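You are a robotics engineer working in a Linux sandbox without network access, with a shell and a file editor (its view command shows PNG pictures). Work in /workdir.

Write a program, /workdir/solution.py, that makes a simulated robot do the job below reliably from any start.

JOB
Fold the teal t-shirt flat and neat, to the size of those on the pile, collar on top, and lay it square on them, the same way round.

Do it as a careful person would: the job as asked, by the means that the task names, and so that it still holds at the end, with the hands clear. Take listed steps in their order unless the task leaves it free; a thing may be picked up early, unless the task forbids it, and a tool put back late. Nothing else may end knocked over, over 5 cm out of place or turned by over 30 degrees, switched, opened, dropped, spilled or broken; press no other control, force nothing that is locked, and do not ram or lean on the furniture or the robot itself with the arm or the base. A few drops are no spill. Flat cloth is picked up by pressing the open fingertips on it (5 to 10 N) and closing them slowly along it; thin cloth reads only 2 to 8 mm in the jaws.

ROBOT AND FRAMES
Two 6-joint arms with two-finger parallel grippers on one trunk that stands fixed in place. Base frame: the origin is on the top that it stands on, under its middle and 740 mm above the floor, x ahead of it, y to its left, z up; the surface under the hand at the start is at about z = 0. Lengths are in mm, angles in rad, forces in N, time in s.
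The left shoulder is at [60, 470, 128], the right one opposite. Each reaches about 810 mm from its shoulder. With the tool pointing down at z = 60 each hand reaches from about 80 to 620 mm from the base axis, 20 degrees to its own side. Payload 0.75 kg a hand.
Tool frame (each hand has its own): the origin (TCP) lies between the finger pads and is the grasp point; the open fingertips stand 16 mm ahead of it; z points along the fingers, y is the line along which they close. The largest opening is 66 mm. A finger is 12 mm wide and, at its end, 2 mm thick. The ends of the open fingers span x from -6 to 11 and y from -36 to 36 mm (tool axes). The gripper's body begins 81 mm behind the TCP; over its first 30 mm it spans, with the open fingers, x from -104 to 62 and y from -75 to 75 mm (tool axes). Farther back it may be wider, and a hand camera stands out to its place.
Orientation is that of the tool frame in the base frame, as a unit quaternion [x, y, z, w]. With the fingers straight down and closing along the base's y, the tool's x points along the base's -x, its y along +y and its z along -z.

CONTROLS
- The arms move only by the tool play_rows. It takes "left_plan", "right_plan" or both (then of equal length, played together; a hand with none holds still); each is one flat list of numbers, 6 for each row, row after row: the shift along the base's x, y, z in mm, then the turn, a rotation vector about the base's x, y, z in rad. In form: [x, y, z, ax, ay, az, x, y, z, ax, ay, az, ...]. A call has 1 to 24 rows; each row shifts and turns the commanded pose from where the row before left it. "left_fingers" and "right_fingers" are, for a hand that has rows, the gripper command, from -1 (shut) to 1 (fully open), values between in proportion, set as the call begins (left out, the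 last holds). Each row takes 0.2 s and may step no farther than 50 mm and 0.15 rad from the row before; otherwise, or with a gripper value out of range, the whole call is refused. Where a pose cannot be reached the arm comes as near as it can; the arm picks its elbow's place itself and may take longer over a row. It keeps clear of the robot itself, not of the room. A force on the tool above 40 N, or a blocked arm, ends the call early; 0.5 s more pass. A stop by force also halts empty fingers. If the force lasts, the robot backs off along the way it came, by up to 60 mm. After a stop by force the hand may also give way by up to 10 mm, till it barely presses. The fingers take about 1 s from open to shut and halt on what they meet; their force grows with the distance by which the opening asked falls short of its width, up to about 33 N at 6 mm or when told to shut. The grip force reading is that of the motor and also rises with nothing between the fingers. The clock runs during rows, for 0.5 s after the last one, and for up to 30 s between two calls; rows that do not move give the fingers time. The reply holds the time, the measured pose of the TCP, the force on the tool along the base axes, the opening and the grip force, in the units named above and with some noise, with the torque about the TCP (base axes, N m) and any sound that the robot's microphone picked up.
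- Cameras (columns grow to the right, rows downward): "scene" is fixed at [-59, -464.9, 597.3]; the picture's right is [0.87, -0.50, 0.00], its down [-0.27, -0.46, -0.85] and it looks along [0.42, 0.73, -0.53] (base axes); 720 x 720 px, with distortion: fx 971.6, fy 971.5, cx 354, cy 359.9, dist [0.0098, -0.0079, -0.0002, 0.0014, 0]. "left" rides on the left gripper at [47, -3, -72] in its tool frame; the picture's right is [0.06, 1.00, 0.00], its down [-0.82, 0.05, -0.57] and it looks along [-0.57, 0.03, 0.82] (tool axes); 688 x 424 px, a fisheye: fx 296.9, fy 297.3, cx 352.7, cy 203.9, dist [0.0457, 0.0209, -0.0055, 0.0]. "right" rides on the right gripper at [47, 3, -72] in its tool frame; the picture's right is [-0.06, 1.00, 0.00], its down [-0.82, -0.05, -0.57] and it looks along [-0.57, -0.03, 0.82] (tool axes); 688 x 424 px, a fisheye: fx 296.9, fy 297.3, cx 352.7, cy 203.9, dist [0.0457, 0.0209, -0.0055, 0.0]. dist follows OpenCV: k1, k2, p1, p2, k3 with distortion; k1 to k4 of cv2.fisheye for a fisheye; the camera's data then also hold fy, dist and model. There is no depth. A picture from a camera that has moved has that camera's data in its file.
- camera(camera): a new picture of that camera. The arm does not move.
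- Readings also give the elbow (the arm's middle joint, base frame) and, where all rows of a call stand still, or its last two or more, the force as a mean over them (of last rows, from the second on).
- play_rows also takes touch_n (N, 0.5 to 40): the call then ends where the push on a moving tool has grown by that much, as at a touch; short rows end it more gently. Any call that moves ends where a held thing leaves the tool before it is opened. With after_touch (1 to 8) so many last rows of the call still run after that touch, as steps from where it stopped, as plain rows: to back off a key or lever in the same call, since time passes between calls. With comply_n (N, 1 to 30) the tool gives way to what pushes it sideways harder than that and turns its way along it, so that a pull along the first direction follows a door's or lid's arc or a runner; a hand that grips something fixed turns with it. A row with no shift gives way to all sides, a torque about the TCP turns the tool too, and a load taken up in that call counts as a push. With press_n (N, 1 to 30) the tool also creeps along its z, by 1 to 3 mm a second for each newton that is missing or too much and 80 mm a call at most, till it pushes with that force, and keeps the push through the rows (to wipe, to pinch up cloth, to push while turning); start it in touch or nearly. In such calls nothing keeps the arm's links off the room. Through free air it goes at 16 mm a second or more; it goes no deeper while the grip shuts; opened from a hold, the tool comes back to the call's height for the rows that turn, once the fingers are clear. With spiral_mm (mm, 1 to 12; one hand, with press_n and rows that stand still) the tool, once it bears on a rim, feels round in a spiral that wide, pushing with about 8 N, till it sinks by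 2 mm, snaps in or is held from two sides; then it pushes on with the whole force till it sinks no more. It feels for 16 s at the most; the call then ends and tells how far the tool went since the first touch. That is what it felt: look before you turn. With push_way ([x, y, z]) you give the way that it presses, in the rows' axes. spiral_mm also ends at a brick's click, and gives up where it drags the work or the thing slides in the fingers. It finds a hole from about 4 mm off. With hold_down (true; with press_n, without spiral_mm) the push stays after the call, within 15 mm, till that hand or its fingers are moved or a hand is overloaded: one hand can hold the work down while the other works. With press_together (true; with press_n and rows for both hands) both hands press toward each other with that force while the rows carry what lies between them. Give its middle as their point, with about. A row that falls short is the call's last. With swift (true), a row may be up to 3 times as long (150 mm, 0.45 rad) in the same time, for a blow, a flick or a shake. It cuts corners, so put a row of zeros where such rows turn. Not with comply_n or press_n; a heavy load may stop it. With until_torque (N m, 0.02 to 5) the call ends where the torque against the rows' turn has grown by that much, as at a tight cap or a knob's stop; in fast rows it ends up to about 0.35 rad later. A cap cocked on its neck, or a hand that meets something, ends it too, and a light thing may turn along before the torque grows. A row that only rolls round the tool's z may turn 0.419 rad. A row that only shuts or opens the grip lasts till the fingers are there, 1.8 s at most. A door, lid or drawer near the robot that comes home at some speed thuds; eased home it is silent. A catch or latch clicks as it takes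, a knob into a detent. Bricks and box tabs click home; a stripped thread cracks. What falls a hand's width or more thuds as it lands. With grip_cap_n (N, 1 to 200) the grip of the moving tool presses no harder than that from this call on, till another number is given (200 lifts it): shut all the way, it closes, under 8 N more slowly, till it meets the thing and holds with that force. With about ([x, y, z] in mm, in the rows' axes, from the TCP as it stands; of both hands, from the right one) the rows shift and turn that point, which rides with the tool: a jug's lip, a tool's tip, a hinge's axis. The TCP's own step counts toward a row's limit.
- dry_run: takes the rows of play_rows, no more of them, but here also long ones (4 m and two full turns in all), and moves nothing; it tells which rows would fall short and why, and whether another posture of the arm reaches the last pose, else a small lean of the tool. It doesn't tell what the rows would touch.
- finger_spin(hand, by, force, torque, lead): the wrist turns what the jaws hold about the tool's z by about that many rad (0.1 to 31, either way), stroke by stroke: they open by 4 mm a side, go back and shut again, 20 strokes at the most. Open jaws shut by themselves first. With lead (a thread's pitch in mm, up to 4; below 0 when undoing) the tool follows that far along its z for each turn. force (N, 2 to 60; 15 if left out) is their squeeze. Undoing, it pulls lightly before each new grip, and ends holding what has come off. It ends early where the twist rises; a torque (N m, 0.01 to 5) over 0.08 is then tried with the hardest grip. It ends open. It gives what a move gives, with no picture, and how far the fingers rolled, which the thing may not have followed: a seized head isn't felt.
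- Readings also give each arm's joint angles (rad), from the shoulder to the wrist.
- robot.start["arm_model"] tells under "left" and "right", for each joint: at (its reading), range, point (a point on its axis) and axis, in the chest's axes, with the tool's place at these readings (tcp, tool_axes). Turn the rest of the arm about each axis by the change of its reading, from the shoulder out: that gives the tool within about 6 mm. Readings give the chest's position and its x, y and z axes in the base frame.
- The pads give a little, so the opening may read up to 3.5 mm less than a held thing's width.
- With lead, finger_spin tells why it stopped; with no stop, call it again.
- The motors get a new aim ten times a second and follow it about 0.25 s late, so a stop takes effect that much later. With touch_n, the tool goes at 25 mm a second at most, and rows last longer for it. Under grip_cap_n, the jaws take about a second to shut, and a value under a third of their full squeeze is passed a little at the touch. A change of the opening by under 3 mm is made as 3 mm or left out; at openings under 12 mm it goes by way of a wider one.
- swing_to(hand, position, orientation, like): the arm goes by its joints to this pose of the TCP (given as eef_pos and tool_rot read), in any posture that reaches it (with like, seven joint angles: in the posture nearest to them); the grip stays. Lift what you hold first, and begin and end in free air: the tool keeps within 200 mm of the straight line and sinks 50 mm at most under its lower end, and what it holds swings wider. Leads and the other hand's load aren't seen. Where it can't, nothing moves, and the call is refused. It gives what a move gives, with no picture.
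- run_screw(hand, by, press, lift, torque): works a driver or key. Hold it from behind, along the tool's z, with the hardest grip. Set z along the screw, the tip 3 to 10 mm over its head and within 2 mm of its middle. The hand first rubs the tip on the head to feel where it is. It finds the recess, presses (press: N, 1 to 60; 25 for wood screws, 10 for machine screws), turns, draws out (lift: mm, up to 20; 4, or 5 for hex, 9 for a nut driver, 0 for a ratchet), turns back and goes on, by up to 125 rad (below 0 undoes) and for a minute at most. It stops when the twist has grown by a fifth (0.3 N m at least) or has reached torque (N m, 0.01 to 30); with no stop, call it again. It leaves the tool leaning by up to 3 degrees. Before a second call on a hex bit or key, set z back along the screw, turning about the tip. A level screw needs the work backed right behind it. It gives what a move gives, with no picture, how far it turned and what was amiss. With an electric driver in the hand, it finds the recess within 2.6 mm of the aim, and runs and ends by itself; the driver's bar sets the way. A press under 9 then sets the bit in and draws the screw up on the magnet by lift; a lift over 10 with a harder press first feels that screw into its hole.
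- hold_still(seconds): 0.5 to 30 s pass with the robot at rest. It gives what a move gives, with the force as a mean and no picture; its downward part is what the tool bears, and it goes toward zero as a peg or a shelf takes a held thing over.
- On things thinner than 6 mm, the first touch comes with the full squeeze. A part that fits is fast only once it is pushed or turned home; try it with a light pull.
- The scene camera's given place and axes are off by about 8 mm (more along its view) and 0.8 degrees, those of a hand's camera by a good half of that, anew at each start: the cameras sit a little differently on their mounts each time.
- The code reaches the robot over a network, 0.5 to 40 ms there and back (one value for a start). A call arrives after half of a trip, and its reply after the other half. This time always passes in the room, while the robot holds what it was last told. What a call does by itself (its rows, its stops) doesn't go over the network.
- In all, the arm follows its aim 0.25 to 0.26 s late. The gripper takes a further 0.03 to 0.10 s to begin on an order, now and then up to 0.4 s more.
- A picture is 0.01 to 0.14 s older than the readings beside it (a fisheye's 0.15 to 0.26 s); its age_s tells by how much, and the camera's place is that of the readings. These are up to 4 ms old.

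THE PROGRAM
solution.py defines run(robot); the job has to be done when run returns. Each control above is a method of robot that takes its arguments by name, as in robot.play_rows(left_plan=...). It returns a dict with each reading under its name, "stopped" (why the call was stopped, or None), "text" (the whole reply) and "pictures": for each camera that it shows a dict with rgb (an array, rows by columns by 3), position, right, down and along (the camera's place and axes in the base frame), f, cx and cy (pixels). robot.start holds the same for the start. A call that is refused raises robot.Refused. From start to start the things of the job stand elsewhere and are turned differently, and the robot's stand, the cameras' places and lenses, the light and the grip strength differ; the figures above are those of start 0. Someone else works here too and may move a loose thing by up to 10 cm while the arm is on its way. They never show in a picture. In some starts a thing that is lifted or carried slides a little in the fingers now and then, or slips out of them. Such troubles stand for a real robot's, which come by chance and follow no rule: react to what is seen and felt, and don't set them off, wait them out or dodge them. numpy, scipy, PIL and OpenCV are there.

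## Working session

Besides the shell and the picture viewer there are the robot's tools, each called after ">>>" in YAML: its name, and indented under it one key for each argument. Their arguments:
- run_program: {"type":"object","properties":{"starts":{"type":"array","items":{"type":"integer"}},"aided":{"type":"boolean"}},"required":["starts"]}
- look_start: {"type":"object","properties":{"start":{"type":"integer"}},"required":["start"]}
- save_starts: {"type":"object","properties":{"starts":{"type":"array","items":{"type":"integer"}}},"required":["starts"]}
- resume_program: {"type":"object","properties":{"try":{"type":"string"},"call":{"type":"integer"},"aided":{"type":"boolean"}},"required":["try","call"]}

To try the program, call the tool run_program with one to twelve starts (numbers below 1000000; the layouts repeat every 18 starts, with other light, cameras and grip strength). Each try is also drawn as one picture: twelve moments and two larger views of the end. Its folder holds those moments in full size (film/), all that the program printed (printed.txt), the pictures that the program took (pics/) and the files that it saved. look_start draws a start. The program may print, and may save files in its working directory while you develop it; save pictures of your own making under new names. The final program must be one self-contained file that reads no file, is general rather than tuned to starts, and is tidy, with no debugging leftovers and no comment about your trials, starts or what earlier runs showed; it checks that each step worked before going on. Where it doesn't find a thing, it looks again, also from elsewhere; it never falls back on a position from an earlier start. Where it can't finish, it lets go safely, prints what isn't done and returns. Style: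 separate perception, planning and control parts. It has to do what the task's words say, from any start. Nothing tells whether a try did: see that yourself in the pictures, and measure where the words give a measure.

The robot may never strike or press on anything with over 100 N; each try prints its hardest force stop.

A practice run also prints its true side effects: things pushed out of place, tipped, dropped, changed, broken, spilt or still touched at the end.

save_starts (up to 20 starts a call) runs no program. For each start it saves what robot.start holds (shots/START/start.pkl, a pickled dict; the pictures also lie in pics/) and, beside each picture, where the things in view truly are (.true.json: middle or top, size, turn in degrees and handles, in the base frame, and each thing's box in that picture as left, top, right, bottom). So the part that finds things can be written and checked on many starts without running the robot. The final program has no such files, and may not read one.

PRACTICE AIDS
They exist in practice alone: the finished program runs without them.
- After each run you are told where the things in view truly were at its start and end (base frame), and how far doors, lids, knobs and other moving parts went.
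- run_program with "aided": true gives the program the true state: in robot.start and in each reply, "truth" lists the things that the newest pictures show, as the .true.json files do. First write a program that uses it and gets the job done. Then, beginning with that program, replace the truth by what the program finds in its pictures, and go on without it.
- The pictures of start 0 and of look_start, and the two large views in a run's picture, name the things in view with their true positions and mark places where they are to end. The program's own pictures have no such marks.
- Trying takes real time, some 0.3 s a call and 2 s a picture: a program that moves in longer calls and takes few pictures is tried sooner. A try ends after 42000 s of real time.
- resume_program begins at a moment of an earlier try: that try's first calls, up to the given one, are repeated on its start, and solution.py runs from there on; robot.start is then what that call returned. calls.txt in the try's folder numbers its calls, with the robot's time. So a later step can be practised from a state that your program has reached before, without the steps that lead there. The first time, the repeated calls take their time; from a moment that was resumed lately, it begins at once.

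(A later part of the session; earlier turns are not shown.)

View /workdir/tmp/m.jpg

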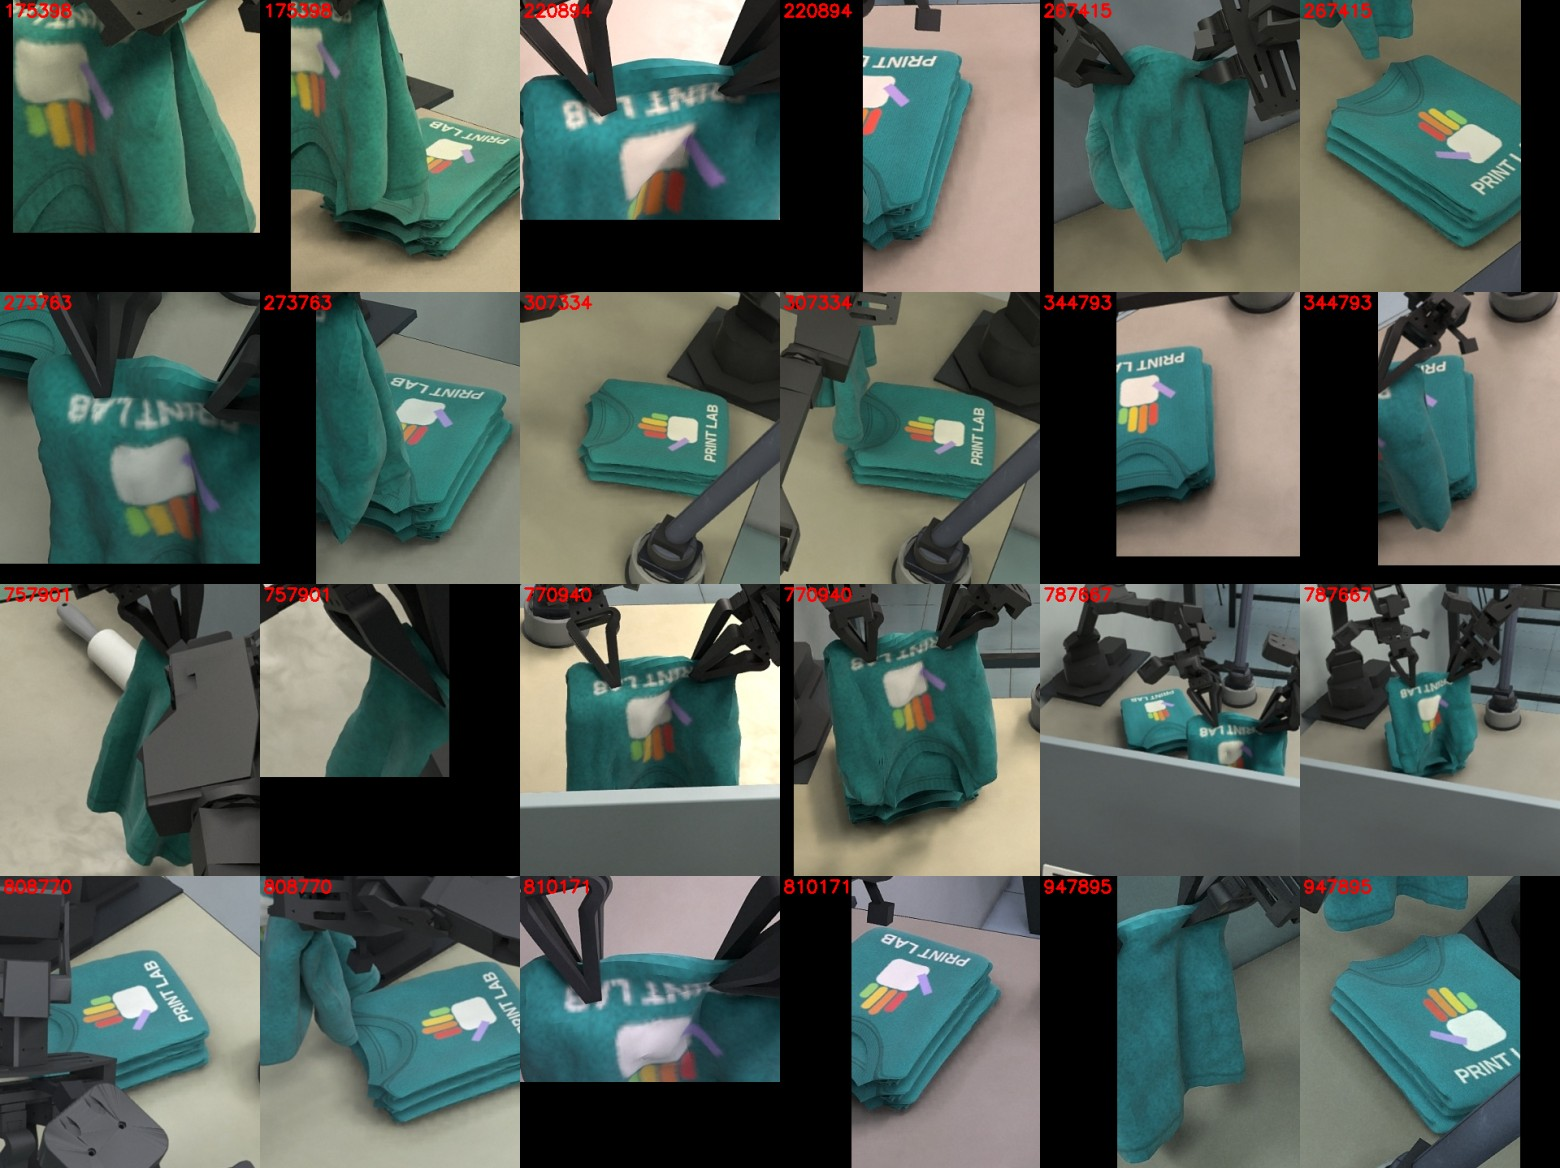

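```bash
cd /workdir/dev; for r in 010 011; do grep -h variant ../runs/${r}_start{0,1,2,3,4,5,6,7,8,9,10,11,12,13,14,15,16,17}/log.txt 2>/dev/null | sed "s/.*{'inset'/inset/; s/'//g" | cut -c1-60 | tr '\n' ';'; echo; done; python3 t27.py 011 | cut -c1-150; python3 t27.py 010 | cut -c1-150
```

```text
inset: 12, open: 66, drag: 25, fold: 9, pleat: 22, press: 9,;inset: 19, open: 66, drag: 25, fold: 9, pleat: 22, press: 9,;inset: 27, open: 66, drag: 25, fold: 9, pleat: 22, press: 9,;inset: 12, open: 66, drag: 25, fold: 9, pleat: 22, press: 9,;inset: 15, open: 54, drag: 25, fold: 9, pleat: 18, press: 9,;inset: 27, open: 66, drag: 25, fold: 9, pleat: 22, press: 9,;inset: 12, open: 66, drag: 25, fold: 9, pleat: 22, press: 9,;inset: 19, open: 66, drag: 25, fold: 9, pleat: 22, press: 9,;inset: 27, open: 66, drag: 25, fold: 9, pleat: 22, press: 9,;inset: 15, open: 54, drag: 25, fold: 9, pleat: 18, press: 9,;inset: 19, open: 66, drag: 25, fold: 9, pleat: 22, press: 9,;inset: 15, open: 54, drag: 25, fold: 9, pleat: 18, press: 9,;
inset: 40, open: 66, fold: 9, pleat: 26, press: 9, stretch: ;inset: 47, open: 66, fold: 9, pleat: 26, press: 9, stretch: ;inset: 54, open: 66, fold: 9, pleat: 26, press: 9, stretch: ;inset: 40, open: 66, fold: 9, pleat: 26, press: 9, stretch: ;inset: 40, open: 66, fold: 9, pleat: 26, press: 9, stretch: ;inset: 47, open: 66, fold: 9, pleat: 26, press: 9, stretch: ;inset: 47, open: 66, fold: 9, pleat: 26, press: 9, stretch: ;inset: 54, open: 66, fold: 9, pleat: 26, press: 9, stretch: ;inset: 54, open: 66, fold: 9, pleat: 26, press: 9, stretch: ;inset: 47, open: 66, fold: 9, pleat: 26, press: 9, stretch: ;inset: 40, open: 66, fold: 9, pleat: 26, press: 9, stretch: ;inset: 54, open: 66, fold: 9, pleat: 26, press: 9, stretch: ;
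0 L0 h[17 28 36] sd 6.8 print [5 2] 1 err 12 thick 36 neck [98, 9] hem [[102, 54], [80, -47]] sl [[30, 39], [42, -30]]
1 L1 h[20 32 46] sd 8.6 print [  8 -14] 3 err 19 thick 39 neck [94, -1] hem [[76, 77], [53, -37]] sl [[47, 37], [11, -1]]
2 L2 h[16 32 41] sd 7.5 print [ 8 13] 3 err 18 thick 34 neck [102, 24] hem [[89, 44], [76, -50]] sl [[15, 44], [20, -47]]
3 L3 h[24 36 45] sd 6.8 print [5 3] -1 err 21 thick 40 neck [91, 7] hem [[64, 5], [45, -92]] sl [[40, 19], [8, -58]]
4 L4 h[22 34 54] sd 10.8 print [  3 -22] -0 err 23 thick 53 neck [93, 4] hem [[86, 90], [74, -56]] sl [[10, 30], [41, 16]]
5 L5 h[23 34 41] sd 6.1 print [ 6 17] 5 err 26 thick 35 neck [103, 30] hem [[94, 40], [72, -47]] sl [[56, 17], [41, -39]]
6 L6 h[18 32 44] sd 7.8 print [ 5 11] -1 err 16 thick 41 neck [98, 16] hem [[92, 59], [72, -25]] sl [[40, 49], [47, -24]]
7 L7 h[23 35 45] sd 7.2 print [ 6 -2] 1 err 13 thick 37 neck [100, -4] hem [[92, 12], [86, -63]] sl [[35, 41], [40, 7]]
9 L9 h[20 30 40] sd 6.3 print [ 9 -1] -1 err 11 thick 37 neck [98, -9] hem [[102, 15], [62, -56]] sl [[61, 20], [32, -37]]
11 L11 h[17 29 43] sd 7.6 print [  3 -11] -0 err 21 thick 37 neck [105, -12] hem [[82, 28], [52, -63]] sl [[36, -31], [60, 54]]
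13 L13 h[23 32 48] sd 8.7 print [  5 -23] -2 err 29 thick 42 neck [105, -19] hem [[107, 39], [91, -74]] sl [[47, 19], [31, -52]]
16 L16 h[23 30 41] sd 6.7 print [ 1 -4] -2 err 20 thick 37 neck [95, -2] hem [[90, 1], [43, -48]] sl [[8, 50], [14, -48]]
0 L0 h[22 29 37] sd 5.4 print [2 1] 3 err 15 thick 35 neck [89, 15] hem [[76, 67], [68, -60]] sl [[47, 33], [25, -39]]
1 L1 h[17 30 40] sd 6.8 print [  4 -19] -1 err 31 thick 34 neck [88, -20] hem [[69, 65], [78, -97]] sl [[73, -43], [18, 6]]
2 L2 h[17 32 50] sd 10.2 print [  2 -15] 1 err 24 thick 43 neck [95, -5] hem [[52, 52], [79, -44]] sl [[39, 33], [36, 22]]
3 L3 h[21 30 39] sd 5.5 print [  8 -20] -1 err 34 thick 37 neck [96, -16] hem [[78, 32], [56, -88]] sl [[62, -16], [5, -27]]
4 L4 h[23 32 43] sd 6.3 print [  7 -22] -1 err 30 thick 37 neck [107, -14] hem [[61, 78], [75, -38]] sl [[70, 0], [31, 58]]
5 L5 h[16 34 41] sd 7.8 print [ 5 -1] 3 err 13 thick 34 neck [100, 2] hem [[99, 59], [63, -29]] sl [[53, 4], [38, 11]]
6 L6 h[24 30 38] sd 4.7 print [ -4 -12] 2 err 27 thick 34 neck [91, -2] hem [[77, 30], [84, -117]] sl [[69, 17], [37, -21]]
7 L7 h[20 32 41] sd 6.5 print [  3 -20] -2 err 40 thick 32 neck [85, -21] hem [[63, 31], [70, -113]] sl [[58, 4], [23, -28]]
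9 L9 h[20 32 40] sd 7.2 print [  4 -14] -1 err 30 thick 37 neck [92, -16] hem [[75, 12], [72, -76]] sl [[47, 14], [22, -61]]
11 L11 h[17 28 37] sd 5.6 print [ 5 -7] 1 err 36 thick 32 neck [104, -4] hem [[88, 67], [74, -101]] sl [[64, -37], [19, -35]]
13 L13 h[14 28 36] sd 7.2 print [  2 -18] -2 err 45 thick 33 neck [93, -19] hem [[86, 56], [74, -113]] sl [[66, -66], [24, -31]]
16 L16 h[20 30 42] sd 7.8 print [  9 -25] -2 err 34 thick 36 neck [101, -25] hem [[59, 38], [68, -78]] sl [[68, -19], [36, 7]]
```

View /workdir/tmp/m.jpg

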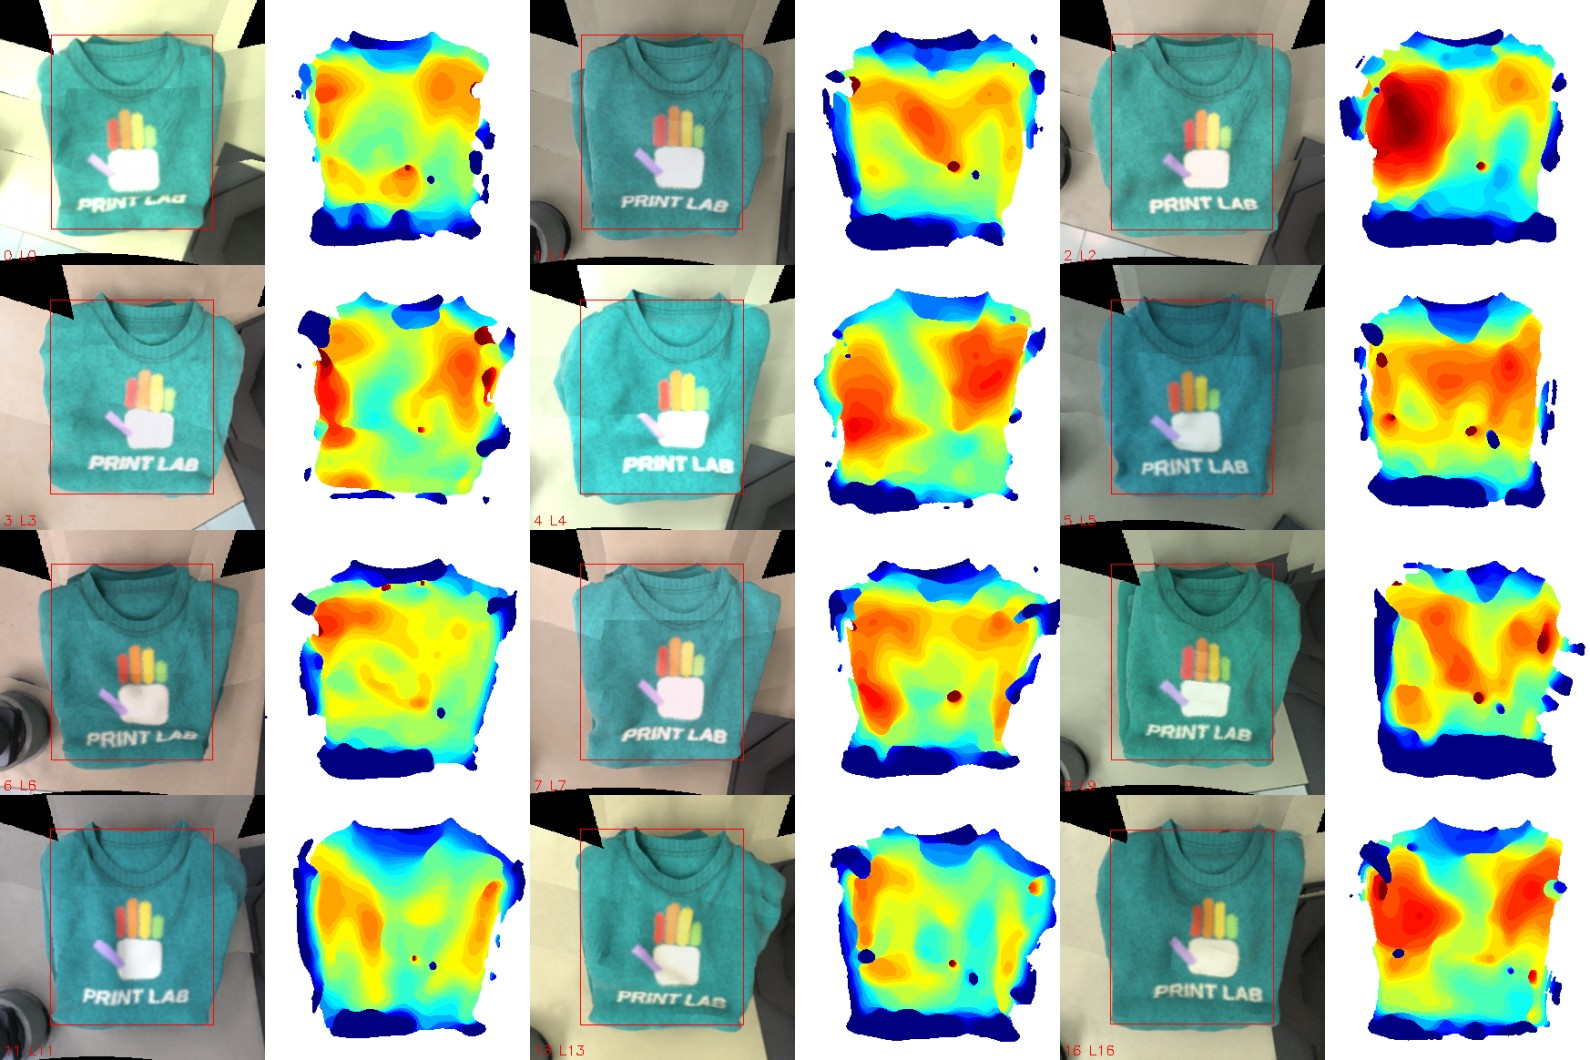

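```bash
cd /workdir; ls dev dev/src runs | head -150; wc -l dev/src/*; cat dev/build.sh
```

```text
dev:
ba.py
boxcal.py
build.sh
cal2.py
core.py
debug.py
dist.py
e1.py
e10.py
e11.py
e12.py
e13.py
e2.py
e3.py
e4.py
e5.py
e8.py
e9.py
ed.py
fake.py
fake2.py
grid.py
lib0.py
lib1.py
mont.py
script.py
src
src_009
src_011
src_012
t1.py
t10.py
t11.py
t12.py
t13.py
t14.py
t15.py
t16.py
t17.py
t2.py
t20.py
t21.py
t22.py
t23.py
t24.py
t25.py
t26.py
t27.py
t28.py
t29.py
t3.py
t30.py
t31.py
t32.py
t4.py
t5.py
t6.py
t7.py
t8.py
t9.py
tv.py

dev/src:
00_head.py
05_arm.py
10_cameras.py
20_maps.py
30_planning.py
35_handlings.py
40_control.py
45_skills.py
48_job.py

runs:
003_start0
004_start5
005_start5
006_start0
006_start13
006_start5
006_start8
007_start0
007_start1
007_start10
007_start11
007_start12
007_start13
007_start14
007_start16
007_start4
007_start6
007_start7
007_start9
008_start0
008_start1
008_start11
008_start12
008_start13
008_start15
008_start16
008_start2
008_start4
008_start6
008_start7
008_start9
009_start0
009_start1
009_start11
009_start13
009_start16
009_start2
009_start3
009_start4
009_start5
009_start6
009_start7
009_start9
010_start0
010_start1
010_start11
010_start13
010_start16
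010_start2
010_start3
010_start4
010_start5
010_start6
010_start7
010_start9
011_start0
011_start1
011_start11
011_start13
011_start16
011_start2
011_start3
011_start4
011_start5
011_start6
011_start7
011_start9
012_start13887
012_start169303
012_start318394
012_start324364
012_start413711
012_start443147
012_start451281
012_start560906
   95 dev/src/00_head.py
   46 dev/src/05_arm.py
  151 dev/src/10_cameras.py
  307 dev/src/20_maps.py
  221 dev/src/30_planning.py
  227 dev/src/35_handlings.py
   83 dev/src/40_control.py
  159 dev/src/45_skills.py
   66 dev/src/48_job.py
 1355 total
#!/bin/bash
cd /workdir/dev; cat src/[0-4]*.py debug.py "$@" > ../solution.py
```

```bash
cd /workdir/dev; cat src/00_head.py src/05_arm.py src/10_cameras.py
```

```text
"""Fold the crumpled t-shirt like those on the pile and lay it on them.

Lengths are in mm, angles in degrees, all in the base frame unless said otherwise.
"""
import itertools
import math
from dataclasses import dataclass, field, replace

import cv2
import numpy as np
from scipy import ndimage
from scipy.optimize import least_squares
from scipy.spatial.transform import Rotation as Rot

HANDS = ('left', 'right')
TIP = 16.0  # the fingertips stand this far ahead of the TCP
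UP = np.array([0.0, 0.0, 1.0])
BODY_LENGTH, HALF_BODY, HALF_SPAN, SHIRT_AREA = 425.0, 157.0, 240.0, 148000.0  # of the shirt lying open
FOLDED_HEIGHT = 22.0


class Trouble(Exception):
    """A step did not work out; the job goes on from a new look."""


def unit(v):
    return np.asarray(v, float) / (np.linalg.norm(v, axis=-1, keepdims=True) + 1e-9)


def dot(a, b):
    return (a * b).sum(-1)


def heading(v):
    return math.degrees(math.atan2(v[1], v[0]))


def towards(angle):
    return np.array([math.cos(math.radians(angle)), math.sin(math.radians(angle))])


def left_of(v):
    return np.array([-v[1], v[0]])


def wrap(angle):
    return (angle + 180) % 360 - 180


def distance(a, b):
    return float(np.linalg.norm(np.subtract(a, b)))


@dataclass
class Frame:
    """A place and a direction on the table: a ahead along it, b to its left."""
    origin: np.ndarray
    angle: float

    @classmethod
    def across(cls, left, right):
        return cls((left + right) / 2, wrap(heading(left - right) - 90))

    @property
    def ahead(self):
        return towards(self.angle)

    @property
    def left(self):
        return left_of(self.ahead)

    def point(self, a, b=0.0):
        return self.origin + np.multiply.outer(a, self.ahead) + np.multiply.outer(b, self.left)

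    def local(self, points):
        return (np.asarray(points)[..., :2] - self.origin) @ np.c_[self.ahead, self.left]


@dataclass
class Pile:
    """The top shirt of the pile; its frame lies in its middle and points to the collar."""
    frame: Frame
    length: float
    width: float
    top: float
    look: np.ndarray = None


@dataclass
class Room:
    """What is known of the surroundings; the wall's frame lies at its foot and points into it."""
    table: float = 0.0
    wall: Frame = field(default_factory=lambda: Frame(np.array([530.0, 0.0]), 0.0))
    pile: Pile = None



# ---------------------------------------------------------------- the arms' geometry

SHOULDER = {'left': np.array([60.0, 470.0, 128.0]), 'right': np.array([60.0, -470.0, 128.0])}
UPPER_ARM, FOREARM, WRIST = 305.9, 300.0, 199.8
SOFTNESS = np.radians([0.35, 0.23]) / 1000  # of shoulder and elbow, in rad per N mm
FRICTION = np.array([1700.0, 850.0])  # N mm
HAND_WEIGHT = 7.0  # N


def arm_links(hand, tcp, fingers):
    """Elbow, wrist and the elbow's axis, for TCP places and directions of the fingers."""
    wrist = tcp - WRIST * fingers
    reach = wrist - SHOULDER[hand]
    span = np.clip(np.linalg.norm(reach, axis=-1, keepdims=True), 50, UPPER_ARM + FOREARM - 0.01)
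    along = (UPPER_ARM ** 2 - FOREARM ** 2 + span ** 2) / (2 * span)
    hinge = unit(np.cross(UP, reach))
    elbow = SHOULDER[hand] + along * unit(reach) + np.sqrt(UPPER_ARM ** 2 - along ** 2) * np.cross(unit(reach), hinge)
    return elbow, wrist, hinge


def turn_joints(hand, tcp, tool, angles):
    """Where the tool gets to when the six joints turn on by these angles."""
    fingers = tool.apply(UP)
    elbow, wrist, hinge = arm_links(hand, tcp, fingers)
    forearm = unit(wrist - elbow)
    joints = [(SHOULDER[hand], UP), (SHOULDER[hand], hinge), (elbow, hinge),
              (wrist, forearm), (wrist, unit(np.cross(forearm, fingers))), (wrist, fingers)]
    for (point, axis), angle in zip(joints[::-1], angles[::-1]):
        turn = Rot.from_rotvec(axis * angle, degrees=True)
        tcp, tool = point + turn.apply(tcp - point), turn * tool
    return tcp, tool


def trailing(hand, tcp, fingers, force):
    """How far the tool will lie off its command along a track; force is the reading where the track begins."""
    elbow, wrist, hinge = arm_links(hand, tcp, fingers)
    joints = np.stack([np.broadcast_to(SHOULDER[hand], elbow.shape), elbow], 1)
    wrist_levers, tcp_levers = (np.cross(hinge[:, None], p[:, None] - joints) for p in (wrist, tcp))
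    upper, fore = unit(elbow - SHOULDER[hand]), unit(wrist - elbow)
    angles = np.c_[np.arctan2(dot(upper, np.cross(hinge, UP)), upper[:, 2]), np.arccos(dot(upper, fore))]
    torques = [wrist_levers[0] @ force]
    for turn in np.diff(angles, axis=0):
        torques.append(np.clip(torques[-1] - turn / SOFTNESS, -FRICTION, FRICTION))
    return np.einsum('nj,nji->ni', SOFTNESS * (torques - HAND_WEIGHT * wrist_levers[..., 2]), tcp_levers)

# ---------------------------------------------------------------- perception: cameras

FINGER_CORNERS = np.array([[6.0, -33.5, TIP], [6.0, 33.5, TIP]])  # of the open fingers, in tool axes
LENS_RADIUS = 330.0  # px
CLOTH = 0.17  # the shirt's teal lies about 0.4 above the table's


@dataclass
class View:
    """A hand camera's picture, with the camera's pose and the tool's."""
    hand: str
    rgb: np.ndarray
    position: np.ndarray
    axes: np.ndarray
    lens: dict
    tcp: np.ndarray
    tool: Rot
    clear: np.ndarray = None

    @classmethod
    def of(cls, hand, picture, tcp, tool):
        lens = {k: picture[k] for k in ('f', 'fy', 'cx', 'cy', 'dist')}
        axes = np.array([picture[k] for k in ('right', 'down', 'along')])
        return cls(hand, picture['rgb'], np.array(picture['position']), axes, lens, tcp, tool)

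    def pixels(self, points):
        x, y, z = np.moveaxis((points - self.position) @ self.axes.T, -1, 0)
        out = np.hypot(x, y) + 1e-9
        angle = np.minimum(np.arctan2(out, z), 1.4)
        scale = angle * np.polyval(np.r_[self.lens['dist'][::-1], 1], angle ** 2) / out
        return np.stack([self.lens['f'] * x * scale + self.lens['cx'], self.lens['fy'] * y * scale + self.lens['cy']], -1)

    def sample(self, image, points):
        uv = self.pixels(points).astype(np.float32)
        return cv2.remap(image, uv[..., 0], uv[..., 1], cv2.INTER_LINEAR)


@dataclass
class Mount:
    """What is learnt about a hand's camera and the arm that carries it."""
    clear: np.ndarray  # the pixels that the fingers leave free
    tint: float  # the table's tealness
    shift: np.ndarray  # of the camera, in tool axes
    turn: np.ndarray = field(default_factory=lambda: np.zeros(3))  # of the camera, in tool axes
    offsets: np.ndarray = field(default_factory=lambda: np.zeros(6))  # of the joints from their readings

    def corrected(self, view):
        tcp, tool = turn_joints(view.hand, view.tcp, view.tool, self.offsets)
        to_tool = view.tool.inv()
        return replace(view, position=tcp + tool.apply(to_tool.apply(view.position - view.tcp) + self.shift),
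                       axes=(tool * Rot.from_rotvec(self.turn, degrees=True) * to_tool).apply(view.axes),
                       tcp=tcp, tool=tool, clear=self.clear)


def tealness(rgb):
    red, green = rgb[..., 0].astype(np.float32), rgb[..., 1].astype(np.float32)
    return (green - red) / (green + red + 15)


def find_mount(views):
    """Measures the mount by the fingertips: they are what stays dark in all views of one camera."""
    first = views[0]
    greens = [cv2.GaussianBlur(v.rgb[..., 1].astype(np.float32), (0, 0), 0.7) for v in views]
    light = np.max([g / np.median(g[20:260, 270:440]) for g in greens], 0)
    corners = first.tcp + first.tool.apply(FINGER_CORNERS)
    row, col = np.indices(light.shape)
    clear = (np.hypot(col - first.lens['cx'], row - first.lens['cy']) < LENS_RADIUS).astype(np.uint8)
    seen = []
    for (u, v), outward in zip(first.pixels(corners), (-1, 1)):
        near = np.hypot(col - u - 10 * outward, row - v - 10) < 48
        level = np.mean(np.percentile(light[near], [12, 60]))
        labels, _ = ndimage.label(ndimage.binary_opening(near & (light < level), iterations=1))
        finger = labels == 1 + np.argmax(np.bincount(labels.ravel())[1:])
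        reach = np.where(finger, -row - 0.7 * outward * col, -np.inf)
        corner = np.array(np.unravel_index(reach.argmax(), reach.shape)[::-1], float)
        seen.append(corner)
        outline = np.array([[-5, -6], [-10, 28], [38, 300], [400, 300], [400, 48], [145, 46]]) * [outward, 1] + corner
        cv2.fillPoly(clear, [outline.astype(np.int32)], 0)

    def misses(shift):
        return np.r_[(first.pixels(corners - first.tool.apply(shift)) - seen).ravel(), shift / 4]

    table = np.concatenate([tealness(v.rgb)[20:260, 270:440].ravel() for v in views])
    return Mount(clear, float(np.median(table[table < 0.12])), least_squares(misses, np.zeros(3)).x)


def landmarks(view, height=30.0):
    """Small features of a view, as their rough places and their descriptors."""
    chart = Chart.around(Frame(np.array([250.0, 0.0]), 0.0), 720, 1000, 1.0)
    points = chart.points(height)
    grey = view.sample(cv2.cvtColor(view.rgb, cv2.COLOR_RGB2GRAY), points)
    usable = cv2.erode(view.sample(view.clear, points), np.ones((9, 9)))
    sift = cv2.SIFT_create(contrastThreshold=0.008)
    spots = list({(round(k.pt[0]), round(k.pt[1])): k for k in sift.detect(grey, usable)}.values())
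    for spot in spots:
        spot.angle = 0
    spots, descriptors = sift.compute(grey, spots)
    places = chart.place(np.array([k.pt[::-1] for k in spots]).reshape(-1, 2))
    return np.c_[places, np.full(len(places), height)], descriptors


def match_landmarks(views):
    """Pairs of rays (in their cameras' axes) that show the same feature, with the numbers of their views."""
    found = [landmarks(v) for v in views]
    rays = [unit(places - v.position) @ v.axes.T for v, (places, _) in zip(views, found)]
    pairs = []
    for (i, (places_i, looks_i)), (j, (places_j, looks_j)) in itertools.combinations(enumerate(found), 2):
        if distance(views[i].position, views[j].position) < 50 or min(len(places_i), len(places_j)) < 2:
            continue
        for best, second in cv2.BFMatcher().knnMatch(looks_i, looks_j, k=2):
            if best.distance < 0.7 * second.distance and distance(places_i[best.queryIdx], places_j[best.trainIdx]) < 110:
                pairs.append((i, j, rays[i][best.queryIdx], rays[j][best.trainIdx]))
    if len(pairs) < 40:
        raise Trouble('the views have too little in common')
    return [np.array(column) for column in zip(*pairs)]


def cross_rays(views, pairs):
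    """By how many pixels each pair of rays misses, and where they come closest."""
    first, second, rays_a, rays_b = pairs
    eyes, axes = np.array([v.position for v in views]), np.array([v.axes for v in views])
    a, b = np.einsum('ni,nij->nj', rays_a, axes[first]), np.einsum('ni,nij->nj', rays_b, axes[second])
    base = eyes[second] - eyes[first]
    miss = 150 * (dot(unit(np.cross(a, base)), b) - dot(unit(np.cross(b, base)), a))
    cos = dot(a, b)
    depth = (dot(base, a) - cos * dot(base, b)) / (1 - cos ** 2 + 1e-9)
    return miss, eyes[first] + a * depth[:, None]


def adjust_mounts(views, mounts):
    """The mounts with which the views agree best, and the places of the features in them."""
    pairs = match_landmarks([mounts[v.hand].corrected(v) for v in views])
    likely = np.array([0.5, 0.5, 0.5, 1.0, 0.5, 0.5, 2.5, 2.5, 2.5])

    def adjusted(x):
        return {h: replace(mounts[h], turn=e[:3], offsets=e[3:]) for h, e in zip(HANDS, x.reshape(2, -1) * likely)}

    def crossed(x):
        trial = adjusted(x)
        return cross_rays([trial[v.hand].corrected(v) for v in views], pairs)

    def residuals(x, scale):
        miss = crossed(x)[0]
        return np.r_[np.sign(miss) * np.sqrt(np.log1p((miss / scale) ** 2)), x]

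    x = np.zeros(2 * len(likely))
    for scale in (10, 4, 2, 1):
        x = least_squares(residuals, x, args=(scale,), max_nfev=8).x
    miss, places = crossed(x)
    return adjusted(x), places[abs(miss) < 1]
```

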